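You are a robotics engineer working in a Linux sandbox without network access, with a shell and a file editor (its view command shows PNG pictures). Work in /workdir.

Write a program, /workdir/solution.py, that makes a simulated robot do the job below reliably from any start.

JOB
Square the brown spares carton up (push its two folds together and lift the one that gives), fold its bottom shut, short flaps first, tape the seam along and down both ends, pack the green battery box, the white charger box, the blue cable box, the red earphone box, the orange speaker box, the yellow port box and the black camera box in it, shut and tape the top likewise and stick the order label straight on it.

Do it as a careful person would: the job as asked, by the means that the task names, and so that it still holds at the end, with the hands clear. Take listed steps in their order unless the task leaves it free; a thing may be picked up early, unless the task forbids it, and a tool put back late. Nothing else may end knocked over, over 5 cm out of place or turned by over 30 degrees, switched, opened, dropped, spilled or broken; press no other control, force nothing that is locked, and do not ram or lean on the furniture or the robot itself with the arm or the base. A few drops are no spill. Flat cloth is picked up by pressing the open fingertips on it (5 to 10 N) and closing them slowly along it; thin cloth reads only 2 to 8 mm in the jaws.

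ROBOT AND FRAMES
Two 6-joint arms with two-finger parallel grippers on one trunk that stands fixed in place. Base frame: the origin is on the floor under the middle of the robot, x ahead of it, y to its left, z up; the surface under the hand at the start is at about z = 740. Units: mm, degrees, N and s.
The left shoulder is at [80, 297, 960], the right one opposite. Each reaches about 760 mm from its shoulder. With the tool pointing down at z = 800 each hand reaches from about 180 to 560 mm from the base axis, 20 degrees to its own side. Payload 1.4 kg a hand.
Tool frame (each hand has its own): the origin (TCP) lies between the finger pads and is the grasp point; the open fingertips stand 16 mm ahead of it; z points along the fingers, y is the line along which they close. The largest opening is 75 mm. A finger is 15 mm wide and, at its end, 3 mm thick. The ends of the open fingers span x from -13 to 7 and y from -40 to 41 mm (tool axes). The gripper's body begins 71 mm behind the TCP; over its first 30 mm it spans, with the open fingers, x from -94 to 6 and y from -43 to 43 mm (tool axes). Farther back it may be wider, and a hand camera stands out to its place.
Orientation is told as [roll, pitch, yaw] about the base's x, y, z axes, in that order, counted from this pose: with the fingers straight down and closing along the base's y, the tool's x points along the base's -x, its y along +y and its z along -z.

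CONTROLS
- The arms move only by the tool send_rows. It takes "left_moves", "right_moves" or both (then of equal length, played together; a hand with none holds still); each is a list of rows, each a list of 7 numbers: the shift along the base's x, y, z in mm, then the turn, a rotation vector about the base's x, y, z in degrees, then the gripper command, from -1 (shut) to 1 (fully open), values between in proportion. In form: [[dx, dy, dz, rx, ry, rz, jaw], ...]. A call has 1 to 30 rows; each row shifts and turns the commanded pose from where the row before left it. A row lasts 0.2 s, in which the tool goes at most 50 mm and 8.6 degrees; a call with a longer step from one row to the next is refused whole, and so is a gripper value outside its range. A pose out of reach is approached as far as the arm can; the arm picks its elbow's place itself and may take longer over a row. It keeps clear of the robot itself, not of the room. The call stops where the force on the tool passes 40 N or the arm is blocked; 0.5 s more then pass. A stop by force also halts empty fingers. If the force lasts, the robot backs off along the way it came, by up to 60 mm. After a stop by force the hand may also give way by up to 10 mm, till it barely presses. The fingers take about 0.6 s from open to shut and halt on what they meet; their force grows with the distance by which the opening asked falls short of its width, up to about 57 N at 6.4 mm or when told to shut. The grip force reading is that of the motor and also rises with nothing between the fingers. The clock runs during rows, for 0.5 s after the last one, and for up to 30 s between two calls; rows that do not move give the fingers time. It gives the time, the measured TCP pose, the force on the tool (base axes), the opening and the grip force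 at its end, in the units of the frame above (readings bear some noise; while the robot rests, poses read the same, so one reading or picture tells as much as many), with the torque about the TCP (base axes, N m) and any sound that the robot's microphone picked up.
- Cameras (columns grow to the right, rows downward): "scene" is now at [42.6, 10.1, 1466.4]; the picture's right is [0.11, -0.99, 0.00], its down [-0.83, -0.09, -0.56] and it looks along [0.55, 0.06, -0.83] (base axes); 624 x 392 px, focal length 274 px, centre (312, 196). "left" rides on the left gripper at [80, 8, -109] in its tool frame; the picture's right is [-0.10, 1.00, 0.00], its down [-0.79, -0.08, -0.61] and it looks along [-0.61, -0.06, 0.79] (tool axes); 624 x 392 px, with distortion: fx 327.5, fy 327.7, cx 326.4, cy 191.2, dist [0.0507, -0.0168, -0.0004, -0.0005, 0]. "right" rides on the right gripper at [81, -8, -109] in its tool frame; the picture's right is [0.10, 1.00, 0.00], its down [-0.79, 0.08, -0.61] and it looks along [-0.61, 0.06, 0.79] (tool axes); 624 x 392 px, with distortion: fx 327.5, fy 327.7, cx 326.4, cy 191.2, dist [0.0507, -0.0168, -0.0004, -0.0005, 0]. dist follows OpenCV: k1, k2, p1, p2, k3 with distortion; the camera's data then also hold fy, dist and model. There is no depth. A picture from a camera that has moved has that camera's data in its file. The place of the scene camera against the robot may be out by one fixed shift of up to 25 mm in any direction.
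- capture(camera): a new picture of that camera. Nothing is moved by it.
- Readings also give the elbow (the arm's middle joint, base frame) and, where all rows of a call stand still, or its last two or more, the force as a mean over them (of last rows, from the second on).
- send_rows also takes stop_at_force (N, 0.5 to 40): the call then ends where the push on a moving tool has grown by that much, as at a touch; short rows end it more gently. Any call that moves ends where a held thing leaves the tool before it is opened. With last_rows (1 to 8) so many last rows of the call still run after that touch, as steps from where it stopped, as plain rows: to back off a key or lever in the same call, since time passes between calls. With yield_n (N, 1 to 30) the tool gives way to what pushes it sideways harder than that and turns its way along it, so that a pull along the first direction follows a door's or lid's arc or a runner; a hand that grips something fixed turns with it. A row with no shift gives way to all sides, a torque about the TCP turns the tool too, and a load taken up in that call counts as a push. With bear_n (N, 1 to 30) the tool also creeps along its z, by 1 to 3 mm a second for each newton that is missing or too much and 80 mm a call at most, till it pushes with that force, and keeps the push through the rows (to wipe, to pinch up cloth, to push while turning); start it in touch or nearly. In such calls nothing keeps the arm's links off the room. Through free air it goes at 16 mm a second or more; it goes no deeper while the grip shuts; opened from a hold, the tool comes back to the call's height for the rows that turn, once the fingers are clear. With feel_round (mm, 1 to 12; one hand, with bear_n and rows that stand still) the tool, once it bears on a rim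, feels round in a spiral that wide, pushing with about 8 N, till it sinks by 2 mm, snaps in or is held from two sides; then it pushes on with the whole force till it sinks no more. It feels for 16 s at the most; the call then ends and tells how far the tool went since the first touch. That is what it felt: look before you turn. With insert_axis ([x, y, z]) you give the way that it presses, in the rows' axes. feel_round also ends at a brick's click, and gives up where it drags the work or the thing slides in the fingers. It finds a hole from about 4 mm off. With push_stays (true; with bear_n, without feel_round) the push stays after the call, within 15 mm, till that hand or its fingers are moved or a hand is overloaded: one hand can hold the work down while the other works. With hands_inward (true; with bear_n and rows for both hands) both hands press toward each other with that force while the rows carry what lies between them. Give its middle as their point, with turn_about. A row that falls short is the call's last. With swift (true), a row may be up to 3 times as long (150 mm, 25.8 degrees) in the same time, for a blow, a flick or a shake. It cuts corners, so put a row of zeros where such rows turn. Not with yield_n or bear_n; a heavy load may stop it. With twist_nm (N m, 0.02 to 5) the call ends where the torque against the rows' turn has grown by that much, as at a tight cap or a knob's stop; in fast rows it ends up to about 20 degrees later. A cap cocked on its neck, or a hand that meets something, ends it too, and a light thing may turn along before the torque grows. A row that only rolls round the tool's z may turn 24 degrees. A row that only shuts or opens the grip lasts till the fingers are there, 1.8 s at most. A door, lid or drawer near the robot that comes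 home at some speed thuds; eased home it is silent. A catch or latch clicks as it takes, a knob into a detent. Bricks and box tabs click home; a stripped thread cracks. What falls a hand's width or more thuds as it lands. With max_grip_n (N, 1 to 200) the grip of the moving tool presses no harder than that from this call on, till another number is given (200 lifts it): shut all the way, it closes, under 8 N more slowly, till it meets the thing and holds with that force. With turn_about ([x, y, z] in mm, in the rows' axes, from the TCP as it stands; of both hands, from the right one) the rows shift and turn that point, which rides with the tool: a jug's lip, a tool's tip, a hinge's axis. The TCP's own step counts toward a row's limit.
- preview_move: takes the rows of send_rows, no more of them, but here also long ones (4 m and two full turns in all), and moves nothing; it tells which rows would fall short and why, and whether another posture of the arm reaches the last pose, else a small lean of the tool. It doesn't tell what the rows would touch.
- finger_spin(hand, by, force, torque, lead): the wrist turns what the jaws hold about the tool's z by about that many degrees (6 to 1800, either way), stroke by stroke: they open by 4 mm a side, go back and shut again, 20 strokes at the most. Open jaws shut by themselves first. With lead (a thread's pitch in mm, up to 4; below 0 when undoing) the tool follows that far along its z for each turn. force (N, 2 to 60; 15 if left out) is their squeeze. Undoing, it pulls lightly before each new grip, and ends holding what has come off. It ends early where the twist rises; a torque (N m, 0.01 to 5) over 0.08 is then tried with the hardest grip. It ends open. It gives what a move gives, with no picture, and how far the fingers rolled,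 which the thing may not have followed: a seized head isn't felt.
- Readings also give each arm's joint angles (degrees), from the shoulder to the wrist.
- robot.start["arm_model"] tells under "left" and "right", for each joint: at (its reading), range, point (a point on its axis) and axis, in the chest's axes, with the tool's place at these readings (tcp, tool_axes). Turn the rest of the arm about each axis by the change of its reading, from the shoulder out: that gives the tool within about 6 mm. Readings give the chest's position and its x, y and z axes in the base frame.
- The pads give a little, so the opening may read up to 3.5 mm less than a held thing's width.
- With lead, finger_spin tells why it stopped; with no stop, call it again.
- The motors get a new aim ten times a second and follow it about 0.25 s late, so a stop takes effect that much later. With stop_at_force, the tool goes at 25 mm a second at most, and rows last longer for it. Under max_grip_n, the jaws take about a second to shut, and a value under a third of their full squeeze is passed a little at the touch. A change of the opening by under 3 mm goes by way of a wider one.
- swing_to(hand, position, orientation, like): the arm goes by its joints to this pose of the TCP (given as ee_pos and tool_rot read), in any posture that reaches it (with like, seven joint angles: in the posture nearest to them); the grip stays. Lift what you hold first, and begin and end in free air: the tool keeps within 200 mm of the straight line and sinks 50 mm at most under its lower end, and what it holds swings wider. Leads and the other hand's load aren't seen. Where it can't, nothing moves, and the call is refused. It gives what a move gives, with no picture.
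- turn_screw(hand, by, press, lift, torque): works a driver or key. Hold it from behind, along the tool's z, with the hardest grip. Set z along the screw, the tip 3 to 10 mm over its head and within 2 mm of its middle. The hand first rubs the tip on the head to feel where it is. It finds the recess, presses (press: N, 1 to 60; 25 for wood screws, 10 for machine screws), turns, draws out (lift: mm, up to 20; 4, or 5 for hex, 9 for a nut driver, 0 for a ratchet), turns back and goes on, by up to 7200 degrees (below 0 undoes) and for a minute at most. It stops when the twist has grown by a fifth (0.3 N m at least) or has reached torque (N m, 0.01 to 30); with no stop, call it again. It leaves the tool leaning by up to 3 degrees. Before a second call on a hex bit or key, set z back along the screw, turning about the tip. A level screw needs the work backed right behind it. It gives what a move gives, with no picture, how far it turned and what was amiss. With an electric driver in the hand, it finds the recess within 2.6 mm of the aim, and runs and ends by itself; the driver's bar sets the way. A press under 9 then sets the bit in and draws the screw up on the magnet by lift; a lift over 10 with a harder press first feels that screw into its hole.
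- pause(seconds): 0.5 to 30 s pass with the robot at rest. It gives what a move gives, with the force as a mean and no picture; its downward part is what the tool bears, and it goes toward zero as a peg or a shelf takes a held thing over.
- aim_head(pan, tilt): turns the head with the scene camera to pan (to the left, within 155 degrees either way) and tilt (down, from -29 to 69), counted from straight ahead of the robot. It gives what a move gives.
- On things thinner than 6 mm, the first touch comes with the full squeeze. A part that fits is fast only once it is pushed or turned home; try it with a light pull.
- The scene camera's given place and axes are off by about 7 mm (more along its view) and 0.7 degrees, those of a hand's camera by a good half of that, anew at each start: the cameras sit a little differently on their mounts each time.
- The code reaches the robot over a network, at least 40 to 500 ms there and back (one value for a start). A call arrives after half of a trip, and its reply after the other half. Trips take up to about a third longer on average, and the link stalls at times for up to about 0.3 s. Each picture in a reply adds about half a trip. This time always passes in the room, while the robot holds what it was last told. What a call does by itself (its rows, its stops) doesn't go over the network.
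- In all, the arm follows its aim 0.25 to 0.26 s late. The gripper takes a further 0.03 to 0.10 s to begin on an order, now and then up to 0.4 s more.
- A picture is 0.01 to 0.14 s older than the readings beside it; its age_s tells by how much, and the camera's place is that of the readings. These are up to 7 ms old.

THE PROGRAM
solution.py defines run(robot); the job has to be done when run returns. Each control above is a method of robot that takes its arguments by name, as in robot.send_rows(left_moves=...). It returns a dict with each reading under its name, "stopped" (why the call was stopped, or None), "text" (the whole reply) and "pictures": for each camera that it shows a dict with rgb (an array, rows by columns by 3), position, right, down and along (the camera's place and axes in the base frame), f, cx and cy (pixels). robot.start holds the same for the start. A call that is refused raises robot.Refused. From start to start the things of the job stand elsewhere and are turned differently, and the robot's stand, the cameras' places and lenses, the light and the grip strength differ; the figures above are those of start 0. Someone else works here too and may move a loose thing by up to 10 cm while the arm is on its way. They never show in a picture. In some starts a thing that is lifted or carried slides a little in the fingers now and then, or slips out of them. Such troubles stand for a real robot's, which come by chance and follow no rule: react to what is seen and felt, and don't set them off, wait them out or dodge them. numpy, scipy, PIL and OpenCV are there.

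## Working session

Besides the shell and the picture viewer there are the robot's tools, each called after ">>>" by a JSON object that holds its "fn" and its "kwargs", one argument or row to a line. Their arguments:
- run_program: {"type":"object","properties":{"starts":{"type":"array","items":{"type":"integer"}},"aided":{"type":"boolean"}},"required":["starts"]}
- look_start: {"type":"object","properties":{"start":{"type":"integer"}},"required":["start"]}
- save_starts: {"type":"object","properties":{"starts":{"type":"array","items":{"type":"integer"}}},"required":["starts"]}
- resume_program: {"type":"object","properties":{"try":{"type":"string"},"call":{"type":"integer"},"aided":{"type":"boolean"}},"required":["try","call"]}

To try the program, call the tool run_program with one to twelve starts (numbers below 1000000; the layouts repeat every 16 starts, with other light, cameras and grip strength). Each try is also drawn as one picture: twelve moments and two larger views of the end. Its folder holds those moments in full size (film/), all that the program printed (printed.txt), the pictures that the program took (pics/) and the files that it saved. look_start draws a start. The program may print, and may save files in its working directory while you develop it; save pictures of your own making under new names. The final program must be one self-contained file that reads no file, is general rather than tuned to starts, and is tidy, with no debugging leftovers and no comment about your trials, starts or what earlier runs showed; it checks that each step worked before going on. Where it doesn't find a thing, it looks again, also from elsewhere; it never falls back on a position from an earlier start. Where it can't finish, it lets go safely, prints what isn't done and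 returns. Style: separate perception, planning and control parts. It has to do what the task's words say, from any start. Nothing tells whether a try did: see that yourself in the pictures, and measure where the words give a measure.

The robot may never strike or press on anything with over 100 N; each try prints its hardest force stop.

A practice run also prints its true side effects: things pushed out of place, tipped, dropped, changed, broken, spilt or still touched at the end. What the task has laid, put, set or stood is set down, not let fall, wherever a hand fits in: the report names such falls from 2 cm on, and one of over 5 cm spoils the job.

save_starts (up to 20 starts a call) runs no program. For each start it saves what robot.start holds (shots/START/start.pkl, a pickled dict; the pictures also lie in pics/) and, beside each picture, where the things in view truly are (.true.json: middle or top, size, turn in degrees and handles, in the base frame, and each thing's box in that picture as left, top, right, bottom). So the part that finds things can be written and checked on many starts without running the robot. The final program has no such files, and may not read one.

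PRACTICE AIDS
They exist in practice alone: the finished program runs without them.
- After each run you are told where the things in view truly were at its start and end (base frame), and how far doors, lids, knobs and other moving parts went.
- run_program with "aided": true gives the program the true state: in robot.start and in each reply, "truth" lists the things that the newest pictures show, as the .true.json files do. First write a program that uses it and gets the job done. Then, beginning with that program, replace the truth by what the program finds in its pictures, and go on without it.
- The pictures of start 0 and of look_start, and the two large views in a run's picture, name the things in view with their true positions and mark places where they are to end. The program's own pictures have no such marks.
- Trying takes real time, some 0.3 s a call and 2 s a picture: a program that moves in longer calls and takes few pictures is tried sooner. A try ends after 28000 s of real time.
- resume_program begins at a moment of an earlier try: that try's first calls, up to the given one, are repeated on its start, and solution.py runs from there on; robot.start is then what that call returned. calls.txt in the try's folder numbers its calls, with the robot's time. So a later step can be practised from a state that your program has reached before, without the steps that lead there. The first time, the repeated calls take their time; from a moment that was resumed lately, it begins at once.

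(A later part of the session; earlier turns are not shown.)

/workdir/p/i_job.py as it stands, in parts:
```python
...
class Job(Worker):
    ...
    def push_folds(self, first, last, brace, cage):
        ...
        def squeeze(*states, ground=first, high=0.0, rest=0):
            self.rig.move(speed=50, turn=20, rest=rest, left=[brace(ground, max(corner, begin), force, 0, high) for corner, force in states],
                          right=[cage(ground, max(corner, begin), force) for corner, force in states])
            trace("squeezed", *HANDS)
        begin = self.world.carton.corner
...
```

```bash
cd /workdir
for s in 24 25 27 28 29 30 33; do echo "-- $s"; grep -E "squar|squeez| down L|overbent R|slid|!! st" runs/047_start$s/trace.txt | grep -v "==" | sed -E 's/^(#[0-9]+) [0-9]+s/\1/; s/F\[ */F[/g; s/  +/ /g; s/ w[0-9.]+//g; s/miss//g; s/([0-9])\.[0-9]?/\1/g; s/squeezed/sq/' | cut -c1-90 | head -24; done
```

```text
-- 24
#70 squaring (-10) (-32 24) [-25,0,0] 13
#74 down L([-5,1,1] F[0 -1 -5]) R([-6,-3,-2] F[2 1 -4 ])
#75 sq L([-4,-20,4] F[-0 -0 1]) R([-6,-17,-3] F[6 12 -13])
#76 sq L([-5,-8,-2] F[-0 -20 5]) R([0,-15,-4] F[-0 26 -2 ])
#77 sq L([-4,-9,2] F[-0 -1 -0]) R([11,15,16] F[-0 3 -4])
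#78 sq L([-4,1,-5] F[0 -5 -0]) R([11,16,18] F[0 3 -5])
#79 sq L([-4,0,-3] F[-0 -1 2]) R([0,11,3] F[-0 0 -1])
#81 overbent R([-3,5,4] F[0 -0 -4])
-- 25
#70 choose left sliding ([-1,0,0,0,1,0,0,0,-1]) 48
#73 slid L([-3,-8,-2] F[-0 3 -2])
#78 squaring (-10) (-32 18) [-25,0,0] 10
#82 down L([-2,5,1] F[0 -0 -1]) R([-1,-1,2] F[0 0 -0])
#83 sq L([-2,-3,1] F[0 -4 1]) R([-1,0,1] F[-1 5 1])
#84 sq L([-6,3,-1] F[1 -23 2]) R([-5,-5,-3] F[-1 24 0])
#85 sq L([-1,-3,1] F[0 -3 0]) R([3,1,11] F[1 5 -6])
#86 sq L([-5,8,-16] F[-0 -4 2]) R([3,3,11] F[1 5 -5])
#87 sq L([-9,-3,-11] F[0 -0 3]) R([-1,12,6] F[-0 0 -2])
#89 overbent R([-3,2,6] F[1 0 -7])
-- 27
#58 choose left sliding ([-1,0,0,0,1,0,0,0,-1]) 48
#61 slid L([-4,-1,-4] F[0 2 -2])
#66 squaring (-10) (-42 18) [-25,0,0] 5
#70 down L([-4,5,1] F[0 -1 -4]) R([-4,-2,0] F[3 1 -4])
#71 sq L([-4,9,0] F[0 -8 -4]) R([4,10,4] F[-2 3 3])
#72 sq L([-4,13,-2] F[0 -25 -1]) R([6,4,5] F[-0 23 -1])
#73 sq L([-5,8,0] F[1 -6 -2]) R([6,15,14] F[-0 2 -3])
#74 sq L([-6,7,-10] F[0 -5 0]) R([9,17,20] F[2 4 -6])
#75 sq L([-5,-1,-2] F[0 -1 1]) R([3,15,9] F[-0 0 -2 ])
#77 overbent R([-8,-10,-5] F[2 1 -5])
-- 28
#34 choose left sliding ([-1,0,0,0,1,0,0,0,-1]) 47
#37 slid L([-4,2,-5] F[-0 2 -1])
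#42 squaring (-10) (-20 18) [0,0,0] 13
#46 down L([-4,5,0] F[0 -1 -2]) R([0,0,2] F[0 0 -0])
#47 sq L([-4,5,0] F[0 -6 -1]) R([-3,5,0] F[-0 4 1])
#48 sq L([-8,10,-2] F[1 -24 0]) R([-7,-2,-2] F[-1 24 -0])
#49 sq L([-4,4,0] F[0 -5 -2 ]) R([-1,8,4] F[0 3 -4])
#50 sq L([-4,7,-11] F[-0 -4 2]) R([-2,9,9] F[1 4 -6])
#51 sq L([-4,1,-5] F[-0 -1 2]) R([-3,10,4] F[0 1 -3])
#53 overbent R([-1,4,3] F[0 0 -6])
-- 29
#51 !! stopped in row 5 (left hand): the held thing left the tool; the commanded pose is n
#78 squaring (-10) (-20 18) [0,0,0] 13
#82 down L([-4,2,1] F[0 -0 -3]) R([0,-8,6] F[4 1 -7])
#83 sq L([-5,3,1] F[-0 -6 -2]) R([0,3,5] F[3 5 -4 ])
#84 sq L([-45,-119,43] F[0 -0 2]) R([-21,117,35] F[3 3 -0])
#92 choose left sliding ([-1,0,0,0,1,0,0,0,-1]) 47
#95 slid L([-1,-4,-1] F[-0 2 -2])
#100 squaring (-10) (-20 18) [-25,0,0] 10
#104 down L([-4,9,1] F[0 -2 -5]) R([2,-8,9] F[2 1 -5])
#105 sq L([1,2,2] F[1 -6 -1]) R([-3,0,2] F[0 5 -0])
#106 !! stopped in row 11 (left hand): the arm was blocked (hand on something outside); th
#116 choose left sliding ([-1,0,0,0,1,0,0,0,-1]) 33
#119 slid L([-1,1,-3] F[-0 2 -2])
#124 squaring (-10) (-20 18) [0,0,0] 11
#128 down L([-4,5,2] F[0 -1 -3]) R([1,-3,3] F[0 0 -1])
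#129 sq L([1,0,1] F[1 -5 0]) R([0,-2,0] F[-1 6 0])
#130 !! stopped in row 11 (left hand): the arm was blocked (hand on something outside); th
-- 30
#46 !! stopped in row 2 (right hand): the held thing left the tool; the commanded pose is 
#98 squaring (-10) (-42 18) [-25,0,0] 11
#102 down L([-6,2,1] F[0 -1 -5]) R([-5,0,1] F[4 1 -6 ])
#103 !! stopped in row 6 (right hand): the force on the tool passed its limit at 40 N (the
#113 squaring (-10) (-42 18) [-25,0,0] 11
#117 down L([-4,5,2] F[0 -1 -4]) R([-4,0,2] F[4 1 -6])
#118 sq L([-2,-8,1] F[-0 -2 3]) R([-3,-6,2] F[6 9 -11])
#119 sq L([-2,-2,-2] F[-0 -21 5]) R([0,-14,-2] F[0 26 -2])
#120 sq L([0,7,1] F[0 -7 -4]) R([18,-57,3] F[-1 14 -3])
#121 sq L([-4,31,-19] F[0 -11 -0]) R([12,-50,0] F[2 13 -7])
#122 !! stopped in row 5 (left hand): the force on the tool passed its limit at 40 N (the 
#132 squaring (-25) (-32 18) [-25,0,0] 10
#136 down L([-5,5,3] F[4 -4 -11]) R([-2,-1,0] F[1 0 -2])
#137 sq L([-6,10,2] F[5 -12 -15]) R([-2,-15,-1] F[3 9 -7])
#138 sq L([-6,16,-1] F[5 -29 -12]) R([-6,5,-2] F[-1 22 1])
#139 sq L([-6,8,2] F[5 -12 -14]) R([3,7,7] F[0 4 -4])
#140 sq L([-7,9,-9] F[0 -6 -0]) R([7,8,14] F[2 5 -6])
#141 sq L([-7,0,-3] F[0 -1 2]) R([3,13,5] F[-1 -0 -0])
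#143 overbent R([0,5,6] F[1 0 -6])
-- 33
#59 choose left sliding ([-1,0,0,0,1,0,0,0,-1]) 27
#62 slid L([-2,1,-4] F[-0 2 -2])
#67 choose left sliding ([-1,0,0,0,1,0,0,0,-1]) 31
#70 slid L([0,-2,-4] F[-0 2 -2])
#75 squaring (-10) (-20 18) [0,0,0] 14
#79 down L([-4,7,1] F[0 -1 -3]) R([1,-1,3] F[-0 0 -0])
#80 sq L([-2,3,1] F[1 -5 -0]) R([0,2,1] F[-1 5 1])
#81 !! stopped in row 11 (right hand): the arm was blocked (hand on something outside); th
#91 squaring (-10) (-20 24) [0,0,0] 12
#95 down L([-4,4,1] F[0 -0 -2]) R([1,1,4] F[0 0 -1])
#96 sq L([-5,7,1] F[1 -7 -3 ]) R([-3,8,1] F[-1 4 1])
#97 sq L([-10,12,-2] F[4 -25 -1]) R([-10,4,-5] F[-3 22 1 ])
#98 sq L([-4,5,0] F[1 -5 -1]) R([-4,8,4] F[0 3 -4])
#99 sq L([-6,11,-16] F[0 -5 2]) R([-6,10,8] F[0 3 -5])
#100 sq L([-4,3,-6] F[0 -2 2]) R([-3,13,6] F[0 1 -3])
#102 overbent R([-3,4,3] F[0 -0 -5])
#168 !! stopped in row 30 (right hand): the arm was blocked; the commanded pose is now the
```

```bash
cd /workdir && wc -l p/*.py
```

```text
   179 p/a_geometry.py
   183 p/b_robot.py
   187 p/c_things.py
   257 p/d_see.py
   217 p/e_find.py
   214 p/f_moves.py
   416 p/g_plan.py
   172 p/h_control.py
   637 p/i_job.py
  2462 total
```

```bash
cd /workdir && cat p/i_job.py
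```

```text
# ======================================================================================================
# The job
# ======================================================================================================

class Worker:
    """The robot's plain skills: getting about, looking, and taking things up and putting them down."""

    HEAD_AIMS = ((-5, 58), (15, 55), (-25, 55))
    BOX_GRIP, FULL_GRIP = 30, 200

    def __init__(self, robot):
        self.rig, self.world = Rig(robot), World()
        self.arms = self.rig.arms
        self.planner = Planner(self.world, self.arms)
        self.tints, self.scene_slip = {}, Pose()
        self.taken_from = {}

    # ---- getting about

    def travel(self, rest=0, **goals):
        """Bring hands to aims through free air: together if they can, or else in the order given."""
        balls = {hand: arm.balls(arm.wanted, arm.width) for hand, arm in self.arms.items()}
        paths = {}
        for hand, goal in goals.items():
            arm = self.arms[hand]
            if max(arm.aim.pose.gap(goal.pose)) > 0.5 or arm.aim.jaw != goal.jaw:
                paths[hand] = self.planner.route(hand, arm.wanted, goal, max(arm.width, goal.jaw), balls[OTHER[hand]])
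                balls[hand] = arm.balls(paths[hand][-1], goal.jaw)
        for group in [paths] if len(paths) == 2 and self.planner.apart(paths) else [{hand: paths[hand]} for hand in paths]:
            self.rig.follow(group, {hand: goal.jaw for hand, goal in goals.items()}, rest)

    def go_alone(self, hand, goal):
        """Bring one hand to a halt at an aim, with the other at rest."""
        self.travel(3, **{OTHER[hand]: resting(OTHER[hand]), hand: goal})

    def rest(self):
        self.travel(3, **{hand: resting(hand) for hand in HANDS})

    def withdraw(self):
        """From wherever a step broke off: ease off, draw back, lay down what is held where it came from, and rest."""
        for hand, arm in self.arms.items():
            if arm.load.blocks and arm.width < 5:
                arm.load = Load()
            if not arm.load.blocks and arm.aim.jaw < arm.width - 1:
                self.rig.jaws(hand, min(arm.width + 12, OPEN))
        self.rig.move(**{hand: Aim(arm.pose, arm.aim.jaw) for hand, arm in self.arms.items()})
        self.rig.move(speed=70, **{hand: self.planner.retreat(hand, arm.aim) for hand, arm in self.arms.items()})
        for hand in sorted(HANDS, key=lambda hand: len(self.arms[hand].load.blocks)):
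            self.rig.anchor(hand)
            if self.arms[hand].load.blocks:
                self.put(hand, self.taken_from[hand])
            self.travel(3, **{hand: resting(hand)})

    # ---- looking

    def look(self, name):
        picture = self.rig.picture(name)
        if name in self.arms:
            arm = self.arms[name]
            camera = HandShot(picture, name, arm.mount, arm.lead, arm.width)
            camera.pose = camera.place(arm.errors)
        else:
            camera = Camera(picture)
            camera.pose = camera.pose @ self.scene_slip
        camera.tint = self.tints.get(name, camera.tint)
        return camera.without([part for hand, arm in self.arms.items() if hand != name for part in arm.kin.parts(arm.angles, arm.width)])

    def look_from_rest(self):
        self.rest()
        return [self.look(name) for name in ("scene", *HANDS)]

    def look_closely(self, hand, target, distance):
        self.go_alone(hand, self.planner.view(hand, target, distance))
        return self.look(hand)

    def look_round(self, hands=HANDS):
        """Pictures of the table, one by one as they are needed: by the head, and then from over each part of it."""
        self.rest()
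        yield self.look("scene")
        for hand in hands:
            for x, y in ((-170, 330), (50, 330), (30, 60), (-200, 60)):
                yield self.look_closely(hand, self.world.table((x, y * SIDE[hand], 0)), 420)

    def calibrate(self):
        """Find the flat carton and the table, and by them the errors of the arms and the cameras."""
        world = self.world
        self.rest()
        self.scene_slip = Pose()
        for pan, tilt in self.HEAD_AIMS:
            self.rig.aim_head(pan, tilt)
            scene = self.look("scene")
            scene.tint = self.tints["scene"] = table_tint(scene)
            ground = find_flat_carton(scene)
            if ground is not None:
                break
        else:
            raise Failed("the flat carton is not to be seen")
        world.carton, world.table = Carton.lying(ground, Carton.FLAT), find_table(scene)
        world.board = find_board(scene, world.table)
        shots = {hand: [] for hand in HANDS}
        for hand in HANDS:
            for view in self.planner.calibration_views(hand):
                self.go_alone(hand, view)
                shots[hand].append(self.look(hand))
            self.tints[hand] = card_tint(shots[hand], ground)
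            for shot in shots[hand]:
                shot.tint = self.tints[hand]
        calibration = Calibration(scene, shots, ground, world.table)
        trace("calibration", [len(s) for s in shots.values()], calibration.quality, calibration)
        if calibration.quality < 0.75:
            raise Failed("the pictures of the carton do not agree")
        ground, world.table, place, errors = calibration.unpack(calibration.x)
        world.carton, self.scene_slip = Carton.lying(ground, Carton.FLAT), calibration.first[2].inv() @ place
        for hand, arm in self.arms.items():
            arm.correct(errors[hand])

    def seek(self, what, find, hands=HANDS):
        """What find makes of the first picture round the table in which it finds anything."""
        for camera in self.look_round(hands):
            found = find(camera)
            if found:
                return found
        raise Failed(f"{what} is not to be seen")

    def seek_gun(self):
        near = self.world.table @ Pose((-100, -250, Gun.LYING))
        self.world.gun = self.seek("the tape gun", lambda camera: find_gun(
            [camera.without(self.world.carton.parts())], near, 260, range(-40, 131, 8)), HANDS[::-1])

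    def seek_label(self):
        near, leaflet = self.world.table @ level(100, -300, Label.FEEDER_HIGH, -40), World.leaflet(self.world.board).corners
        self.world.feeder = self.seek("the label", lambda camera: find_label(camera.without([leaflet]), near, 160, range(-60, 61, 5)), ["right"])

    def seek_boxes(self, names):
        def find(camera):
            self.world.boxes.update(find_boxes(camera, self.world, [name for name in names if name not in self.world.boxes]))
            return all(name in self.world.boxes for name in names)
        self.seek("a box", find)

    def box(self, name):
        """A box on the table, which is looked for if its place is not known."""
        if name not in self.world.boxes:
            self.seek_boxes([name])
        return self.world.boxes[name]

    def see_box(self, hand, expected, reach):
        """Note where a hand's camera shows a box that is expected before it.  Returns the box, or None."""
        score, box = find_box(self.look(hand), expected, reach)
        trace("box", (score, box))
        self.world.boxes[box.name] = box
        if score < 0.45:
            del self.world.boxes[box.name]
        return self.world.boxes.get(box.name)

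    def see_carton(self, *guesses):
        """Find the carton, which is much like one of the guesses.  Returns the pictures."""
        cameras, guesses = self.look_from_rest(), list(guesses or [self.world.carton])
        wider = guesses + [Carton(guess.pose.moved(0, 0, turn), corner, guess.flaps).on_table()
                           for guess in guesses for turn, corner in ((0, 70), (0, 50), (55, guess.corner), (-55, guess.corner))]
        for first, tried, reach in ((0, guesses, 120), (0, wider, 200), (1, wider, 200), (2, wider, 200)):
            carton = find_carton(cameras[first:] + cameras[:first], tried, reach)
            if carton is not None:
                self.world.carton = carton
                return cameras
        raise Failed("the carton is not to be seen as it should be")

    def check_carton(self):
        """Make sure that the carton is still where it was last seen."""
        carton = find_carton([self.look("scene")], [self.world.carton], 120)
        if carton is not None and np.linalg.norm(carton.pose.p - self.world.carton.pose.p) > 15:
            raise Failed("the carton has moved")

    # ---- taking and putting

    def take(self, hand, way, width, load, grip):
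        """Go down a way, grip a thing of that width at its end, and lift it."""
        self.rig.move(speed=70, rest=1, **{hand: way})
        if abs(self.rig.jaws(hand, 0.0, grip) - width) > 8:
            self.rig.jaws(hand, way[-1].jaw)
            raise Failed(f"the {hand} hand has missed its grasp")
        trace("took", hand, width)
        self.arms[hand].load, self.taken_from[hand] = load, way
        self.rig.move(speed=90, **{hand: [way[-1].shifted(UP * 15).opened(0), way[0].opened(0)]})

    def put(self, hand, way):
        """Carry what is held to the start of a way, set it down at its end, and come back open."""
        shut = [aim.opened(0) for aim in way]
        self.travel(**{hand: shut[0]})
        self.rig.move(speed=100, **{hand: shut[1:-1] + [shut[-1].shifted(UP * 10)]})
        self.rig.move(speed=25, **{hand: shut[-1].shifted(-UP)})
        trace("put", hand)
        self.arms[hand].load = Load()
        self.rig.move(rest=3, **{hand: [shut[-1], shut[-1], way[-1]]})
        self.rig.move(speed=100, **{hand: way[-2::-1]})

    def take_box(self, name, plan):
        """Take up a box as plan(box) tells.  Returns that plan, or None if there is none."""
        for _ in range(4):
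            planned = self.box(name)
            chosen = plan(planned)
            if chosen is None:
                return None
            hand, grasp, *_ = chosen
            self.go_alone(hand, reaching(planned, grasp)[0])
            box = self.see_box(hand, planned, 30)
            if box and max(box.pose.gap(planned.pose)) < 15:
                del self.world.boxes[name]
                self.take(hand, reaching(box, grasp), box_width(box, grasp), box_load(box, grasp), self.BOX_GRIP)
                return chosen
        raise Failed(f"the {name} box is never where it was seen")

    def take_gun(self, grasp):
        """Take up the gun with the right hand."""
        self.travel(3, right=reaching_gun(self.world.gun, grasp)[0])
        cameras = [self.look(name).without(self.world.carton.parts()) for name in ("scene", "right")]
        gun = find_gun(cameras, self.world.gun, 20, (-4, 0, 4))
        moved = gun is None or max(gun.gap(self.world.gun)) > 15
        self.world.gun = None
        if moved:
            raise Failed("the gun has moved")
        self.take("right", reaching_gun(gun, grasp), Gun.HANDLE, gun_load(grasp), self.FULL_GRIP)

    def put_gun(self, grasp, place):
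        self.put("right", reaching_gun(place, grasp))
        self.world.gun = place


class Job(Worker):
    """The steps of the job.  Each one checks its outcome, and can be begun again if it fails."""

    TRIES = 3

    def __init__(self, robot):
        super().__init__(robot)
        self.work = self.gun_home = self.gun_parking = None

    def steps(self):
        def closing(end):
            return [(f"fold the short flaps of the {end}", self.fold_short), (f"turn the {end}'s seam to the gun", self.turn_seam),
                    ("lay the tape gun ready", lambda: self.move_gun(self.gun_parking)), (f"shut and tape the {end}", self.tape)]
        return [("calibrate the arms and cameras", self.calibrate), ("find the things", self.survey), ("clear the place of work", self.clear),
                ("square the carton up", self.square), ("stand the carton bottom up", partial(self.stand, -1)), *closing("bottom"),
                ("stand the carton upright", partial(self.stand, 1)),
                *[(f"pack the {name} box", partial(self.pack, name)) for name in Planner.STOWAGE], *closing("top"),
                ("stick the label on", self.label), ("put the tape gun back", lambda: self.move_gun(self.gun_home))]

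    def run(self):
        steps = self.steps()
        for index, (name, step) in enumerate(steps):
            if trace("step", self, index, name): continue
            try:
                self.attempt(step)
            except Failed as trouble:
                print(f"Stopped, as {trouble}. Not done: {'; '.join(name for name, _ in steps[index:])}.")
                return
        print("The order is packed, taped and labelled.")

    def attempt(self, step):
        for tries_left in range(self.TRIES - 1, -1, -1):
            try:
                return step()
            except Failed as trouble:
                trace("failed", trouble)
                self.withdraw()
                if not tries_left:
                    raise
            if self.work is not None:
                carton = self.world.carton
                sprung = [carton.folded(90, 90, angle, angle) for angle in (25, 52) if carton.stands and carton.flaps[carton.upper][0] > 60]
                self.see_carton(carton, *sprung)
                self.seek_gun()

    # ---- getting ready

    def survey(self):
        self.rest()
        self.world.board = find_board(self.look("scene"), self.world.table)
        self.seek_gun()
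        self.seek_label()
        self.seek_boxes(Box.SIZES)
        self.work, self.gun_home = self.planner.work_place(), self.world.gun
        self.gun_parking = self.planner.gun_parking(self.work)

    def zones(self):
        """The room on the table that has to stay clear of boxes."""
        zones = Planner.work_zones(self.work) + [Block(self.planner.open_carton().pose, (265, 200, 200))]
        zones += [Block(block.pose, block.size + 20) for block in Gun.blocks(self.gun_parking)]
        return zones + Planner.squaring_zones(self.planner.flat_place(), self.work)

    def clear(self):
        """Move each box that would be in the way, or could not be reached once the carton stands."""
        for box in sorted(self.world.boxes.values(), key=lambda box: box.pose.p[0]):
            self.attempt(partial(self.clear_away, box.name))

    def clear_away(self, name):
        zones = self.zones()
        for _ in range(4):
            box, later = self.box(name), self.planner.foreseen(name, self.gun_parking)
            if Solids(zones).clearance(box.balls) > 0 and later.within_reach(box) or not self.shift(box, zones, later):
                return

    def shift(self, box, zones, later):
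        """Put a box in a better place, or draw it nearer.  Returns whether there was any way to."""
        trace("shifting", box)
        chosen = self.take_box(box.name, lambda box: self.planner.restaging(box, zones, later))
        if chosen:
            hand, _, place, way = chosen
            self.put(hand, way)
        else:
            chosen = self.planner.slide(self.box(box.name))
< truncated lines 311-360 >
...                  for corner in np.linspace(begin, top, 5)])
        trace("overbent", "right")
        self.rig.pause(20)
        self.rig.move(speed=60, right=[cage(last, top - back, 0, max(3 - back / 12, 0)) for back in range(10, 51, 10)]
                      + [cage(last, top - 50, 0, 0, 30, 50)])
        self.world.carton = Carton.lying(last @ first.inv() @ carton.ground, 90)
        self.see_carton(*[Carton.lying(self.world.carton.ground, corner) for corner in (90, 65, 35, Carton.FLAT)])
        if abs(self.world.carton.corner - 92) > 9:
            raise Failed("the carton does not stay square")

    def push_folds(self, first, last, brace, cage):
        """Push the flat carton's folds together, and lift the one that gives until the walls stand."""
        def squeeze(*states, ground=first, high=0.0, rest=0):
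            self.rig.move(speed=50, turn=20, rest=rest, left=[brace(ground, max(corner, begin), force, 0, high) for corner, force in states],
                          right=[cage(ground, max(corner, begin), force) for corner, force in states])
            trace("squeezed", *HANDS)
        begin = self.world.carton.corner
        self.travel(2, left=brace(first, begin, 0, 8, 50), right=cage(first, begin, 0, 0, 12, 60))
        self.check_carton()
        self.rig.move(speed=80, left=brace(first, begin, 0, 7, 12), right=cage(first, begin, 0, 0, 12, 10))
        self.rig.move(speed=30, left=brace(first, begin, 0, 3), right=cage(first, begin, 0, 0, 12))
        trace("down", *HANDS)
        squeeze((2, 3), (2, 3), (2, 6), (2, 6), rest=1)
        if begin < 12:
            squeeze((6, 10), (12, 12), (12, 16), (12, 20), (12, 24), rest=4)
        if max(np.linalg.norm(arm.miss) for arm in self.arms.values()) > 30:
            raise Failed("the fingers have slipped off the carton's folds")
        squeeze(*[state for state in ((16, 22), (22, 18), (30, 12), (40, 9), (50, 6), (60, 5)) if state[0] > begin])
        squeeze((60, 5), high=20)
        squeeze((70, 4), (80, 4), (95, 3.5), ground=last, high=20)
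        held = cage(last, 95, 3, 8)
        self.rig.move(left=[self.arms["left"].aim, brace(last, 95, 0, 25, 40), brace(last, 95, 0, 130, 150)], right=held)

    def stand(self, up):
        """Turn the carton over between the fingertips until its top points up (1) or down (-1)."""
        for _ in range(6):
            carton = self.world.carton
            standing, askew = carton.pose.R[2, 2] * up > 0.5, abs(carton.across.yaw) > 28
            sheared = standing and up < 0 and abs(carton.corner - 90) > 6
            if standing and not askew and not sheared:
                return
            goal = self.planner.open_carton().pose if up > 0 and carton.pose.R[2, 2] > -0.5 else self.work
            hold = TO_SWIVEL if askew else TO_SQUARE if standing else TO_TIP if carton.stands else TO_RAISE
            frames = (swivelling if askew or standing else tumbling)(carton, goal.p)
            self.carry(frames, hold)
            held = frames[0][0].inv() @ carton.pose
            guesses = [carton.at(frames[-1][0] @ Pose(R=rot_y(more)) @ held).on_table() for more in (0, -90, 90)]
            self.world.carton = guesses[0]
            self.see_carton(*guesses[:2 if carton.flaps.max() < 60 else 3])
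        raise Failed("the carton does not come to stand as it should")

    def carry(self, frames, hold):
        """Pinch the carton by its short walls and take it through frames."""
        pinches, force = self.planner.pinches(frames, hold), 10 if hold is TO_SQUARE else 7

        def ways(*states):
            return {hand: [pinch(*state) for state in states] for hand, pinch in pinches.items()}
        first, last = frames[0], frames[-1]
        self.travel(2, **{hand: way[0] for hand, way in ways((*first, 0, 35)).items()})
        self.check_carton()
        self.rig.move(speed=35, **ways((*first, 0, 8), (*first, 0, 2), (*first, 2), (*first, 4), (*first, force), (*first, force)))
        trace("pinched", *HANDS)
        if (self.arms["right"].miss - self.arms["left"].miss) @ first[0].R[:, 1] > 30:
            raise Failed("the fingers have missed the carton's walls")
        self.rig.move(speed=80, turn=20, **ways(*[(*frame, force) for frame in frames]))
        trace("carried", *HANDS)
        self.rig.move(speed=45, **ways((*last, 2), (*last, 0, 4), (*last, 0, 35)))

    # ---- shutting and taping an end

    def fold_short(self):
        """Fold the short flaps in, well past shut, and hold them there so that they come to rest shut."""
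        lid = self.world.carton.lid
        folds = self.planner.short_folds(lid)

        def ways(states):
            return {hand: [fold(lid, *state) for state in states] for hand, fold in folds.items()}
        self.travel(2, **{hand: way[0] for hand, way in ways(SHORT_FOLD).items()})
        self.check_carton()
        self.rig.move(speed=65, **ways(SHORT_FOLD))
        trace("overbent", *HANDS)
        self.rig.pause(12)
        self.rig.move(speed=100, **ways(SHORT_RELEASE))
        standing, self.world.carton = self.world.carton, self.world.carton.folded(90, 90, 0, 0)
        self.see_carton(self.world.carton, standing)
        if self.world.carton.flaps[standing.upper][:2].min() < 60:
            raise Failed("the short flaps do not stay down")

    def turn_seam(self):
        """Draw the carton by a long flap to where the gun can be run over it."""
        for _ in range(3):
            carton = self.world.carton
            goal = Pose((*self.work.p[:2], carton.lid.p[2]), self.work.R)
            far, turn = carton.lid.gap(goal)
            if far < 25 and turn < 7:
                return
            lids = [carton.lid.toward(goal, share) for share in np.linspace(0, 1, 5)]
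            grip = self.planner.flap_grip(lids)
            self.go_alone("left", grip(lids[0], 45, 50))
            self.rig.move(speed=80, left=grip(lids[0], 0, 50))
            if self.rig.jaws("left", 0.0, self.FULL_GRIP) > 0.7:
                trace("flap", "left")
                self.rig.move(speed=60, turn=20, rest=1, left=[grip(lid) for lid in lids])
                self.world.carton = carton.at(goal @ carton.lid.inv() @ carton.pose)
            self.rig.jaws("left", 50)
            self.rig.move(left=self.arms["left"].aim.shifted(UP * 50))
            self.see_carton(self.world.carton, carton)
        raise Failed("the carton does not follow its flap")

    def move_gun(self, place):
        for _ in range(3):
            far, turn = self.world.gun.gap(place)
            if far < 20 and turn < 8:
                return
            grasp, _ = self.planner.carry_grasp([self.world.gun, place])
            self.take_gun(grasp)
            self.put_gun(grasp, place)
            self.seek_gun()
        raise Failed("the gun does not come to lie in its place")

    def fold_long(self, lid):
        """Fold both long flaps down, and leave the left hand holding them."""
        folds, begin = self.planner.long_folds(lid), np.clip(self.world.carton.flaps[self.world.carton.upper][2:].min() - 5, 0, 75)
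        self.travel(2, **{hand: fold(lid, 0, 0, 40) for hand, fold in folds.items()})
        self.check_carton()
        self.rig.move(speed=60, **{hand: [fold(lid, begin / 2, 0, 20), fold(lid, begin, 0, 8)] for hand, fold in folds.items()})
        forces = dict.fromkeys(HANDS, 4.0)
        for angle in [angle for angle in (8, 20, 35, 50, 65, 80, 90, 90, 90) if angle > begin]:
            self.rig.move(speed=50, **{hand: fold(lid, angle, forces[hand], 4) for hand, fold in folds.items()})
            trace("long", angle, *HANDS)
            if angle == 90 and max(arm.miss[2] for arm in self.arms.values()) < 10:
                break
            forces = {hand: np.clip(forces[hand] + 0.8 * arm.lacking(unit(arm.aim.push)), 2, 10) for hand, arm in self.arms.items()}
        else:
            raise Failed("the long flaps do not go down")
        self.world.carton = self.world.carton.folded(90, 90, 90, 90)
        straddle = partial(straddling, folds["left"].args[-1], lid)
        self.rig.move(speed=40, rest=2, left=[straddle(*state) for state in STRADDLE])
        off = self.arms["right"].aim.pushing((0, 0, 0))
        self.rig.move(speed=80, right=[off, off.shifted(lid.R @ (0, -60, 40))])
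        trace("held", "left")

    def tape(self):
        lid = self.world.carton.lid
        grasp, _ = self.planner.tape_grasp(lid, [self.world.gun])
        steady = self.planner.steady(lid)

        def stroke(states):
            return [taping(grasp, lid, *state) for state in states]
        self.fold_long(lid)
        self.take_gun(grasp)
        self.tape_far_end(lid, stroke)
        self.tape_seam(lid, stroke, steady)
        self.travel(left=resting("left"))
        self.put_gun(grasp, self.gun_parking)
        self.check_tape()

    def check_tape(self):
        cameras, lid = self.see_carton(), self.world.carton.lid
        self.go_alone("right", self.planner.far_wall_view(lid))
        end = Carton.LONG / 2 + Carton.CARD
        lines = ((cameras, (-115, 0, 0), (115, 0, 0)), (cameras[:2], (-end, 0, -8), (-end, 0, -34)),
                 ([self.look("right")], (end, 0, -10), (end, 0, -34)))
        shares = [max(tape_share(camera, lid, *line) for camera in seen_by) for seen_by, *line in lines]
        trace("taped", shares)
        if min(shares) < 0.85:
            raise Failed("the tape does not cover the seam and both ends")

    def tape_far_end(self, lid, stroke):
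        """Stick the tape to the far wall, against the left hand's hold, and roll it up and over the edge."""
        hold, right = self.arms["left"].aim, self.arms["right"]

        def holding(*pushes):
            return [hold.pushing(hold.push + lid.R[:, 0] * push) for push in pushes]
        self.travel(right=stroke(TAPE_APPROACH)[0])
        self.rig.move(speed=60, right=stroke(TAPE_APPROACH))
        trace("stroke", lid, "near")
        self.rig.listen()
        self.rig.move(speed=35, rest=2, right=stroke(TAPE_STICK), left=holding(0, 1, 2, 3))
        trace("stroke", lid, "stuck")
        at_wall = right.point
        self.rig.move(speed=35, right=stroke(TAPE_UP[:1]))
        heard = self.rig.listen()
        if "rip" not in heard + self.roll(35, right=stroke(TAPE_UP[1:]), left=holding(3, 2, 1, 0)):
            raise Failed("the tape has not taken on the carton")
        trace("stroke", lid, "up")
        # Pressed down, the roller would catch on the flaps' ends; but the tape tears if it is drawn far without pressure.
        for along, high, lean in TAPE_OVER:
            self.roll(35, right=stroke([(along, high, lean)]))
            trace("stroke", lid, "over")
            if (at_wall - right.point) @ lid.R[:, 0] > 24:
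                self.roll(35, right=stroke([*[(along, 10, lean, 0, -push) for push in (0, 1, 3, 5)], *TAPE_ON]))
                return
        raise Failed("the gun does not get over the carton's edge")

    def tape_seam(self, lid, stroke, steady):
        """With the flaps held by the tape, take the left hand aside, roll along the seam and down the near wall, and cut."""
        hold = self.arms["left"].aim
        aside = [hold.pushing(-UP * 3), hold.shifted(lid.R @ (-5, 0, 12)), hold.shifted(lid.R @ (-20, 80, 20)),
                 steady().shifted(lid.R @ (-40, 40, 25)), steady().shifted(UP * 12)]
        trace("stroke", lid, "on")
        self.rig.move(speed=100, left=aside)
        self.rig.move(speed=40, left=[steady(2), steady(6), steady(10)])
        self.roll(60, right=stroke(TAPE_ALONG))
        trace("stroke", lid, "along")
        self.roll(30, right=stroke(TAPE_ROUND), left=[steady(14, -push) for push in (0, 0, 0, 0, 1, 2, 3)])
        trace("stroke", lid, "round")
        self.rig.move(speed=35, right=stroke(TAPE_DOWN))
        trace("stroke", lid, "down")
        self.rig.listen()
        for aim in stroke(TAPE_CUT):
            self.rig.move(turn=15, right=aim)
            if "snap" in self.rig.listen():
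                break
        trace("stroke", lid, "cut")
        self.rig.move(speed=50, right=stroke(TAPE_LEAVE), left=steady(14))
        self.rig.move(speed=80, left=[steady(), *aside[:2:-1]])

    def roll(self, speed, **ways):
        """A move during which the tape has to stay whole.  Returns what is heard."""
        self.rig.move(speed=speed, **ways)
        heard = self.rig.listen()
        if "snap" in heard:
            raise Failed("the tape has torn")
        return heard

    # ---- packing and labelling

    def pack(self, name):
        for _ in range(4):
            chosen = self.take_box(name, self.planner.packing)
            if chosen or not self.shift(self.box(name), [], self.planner):
                break
        if chosen is None:
            raise Failed(f"the {name} box cannot be taken as it lies")
        hand, _, place, way = chosen
        self.check_carton()
        self.put(hand, way)
        self.rig.pause(0.5)
        score, box = find_box(self.look(hand), place, 30)
        trace("packed", (score, box), self.world.carton.lid.inv()(box.pose.p))
        self.world.packed[name] = place.at(self.world.carton.lid.inv() @ place.pose)

    def label(self):
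        label = find_label(self.look_closely("right", self.world.feeder.p, 300), self.world.feeder, 110, range(-30, 31, 3))
        if label is None:
            raise Failed("the label is not on its feeder")
        self.world.feeder = label
        place, hold, dab = self.planner.label_moves(self.world.carton.lid)

        def way(frame, states):
            return [hold(frame, *state) for state in states]
        self.travel(right=way(label, LABEL_APPROACH)[0])
        self.rig.move(speed=80, right=way(label, LABEL_APPROACH[:2]))
        self.rig.move(speed=30, rest=1, right=way(label, LABEL_APPROACH[2:]))
        trace("round label", "right")
        self.rig.move(rest=3, right=way(label, LABEL_LIFT[:1]))
        self.rig.move(speed=80, right=way(label, LABEL_LIFT))
        self.travel(2, right=way(place, LABEL_LAY)[0], left=dab(45, 60, 60))
        self.check_carton()
        self.rig.move(speed=40, right=way(place, LABEL_LAY))
        self.rig.move(speed=50, rest=2, left=[dab(42, 0, 22), dab(42, 0, 1), dab(42, 0, 0, 5)])
        leaving = way(place, LABEL_LEAVE)
        self.rig.move(speed=40, rest=3, right=[leaving[0].opened(0), leaving[0]])
        self.rig.move(speed=30, right=leaving)
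        self.travel(right=resting("right"))
        last = (42, 0)
        for spot in LABEL_DABS:
            self.rig.move(speed=70, rest=1, left=[dab(*last), dab(*last, 12), dab(*spot, 12), dab(*spot), dab(*spot, 0, 5)])
            last = spot
        self.rig.move(speed=70, left=[dab(*last), dab(*last, 60)])
        stuck = find_label(self.see_carton()[0], place, 40, range(-30, 31, 3))
        if stuck is None or abs(wrap(stuck.yaw - self.world.carton.lid.yaw, 180)) > 8:
            raise Failed("the label does not lie straight on the carton")


def run(robot):
    Job(robot).run()
```

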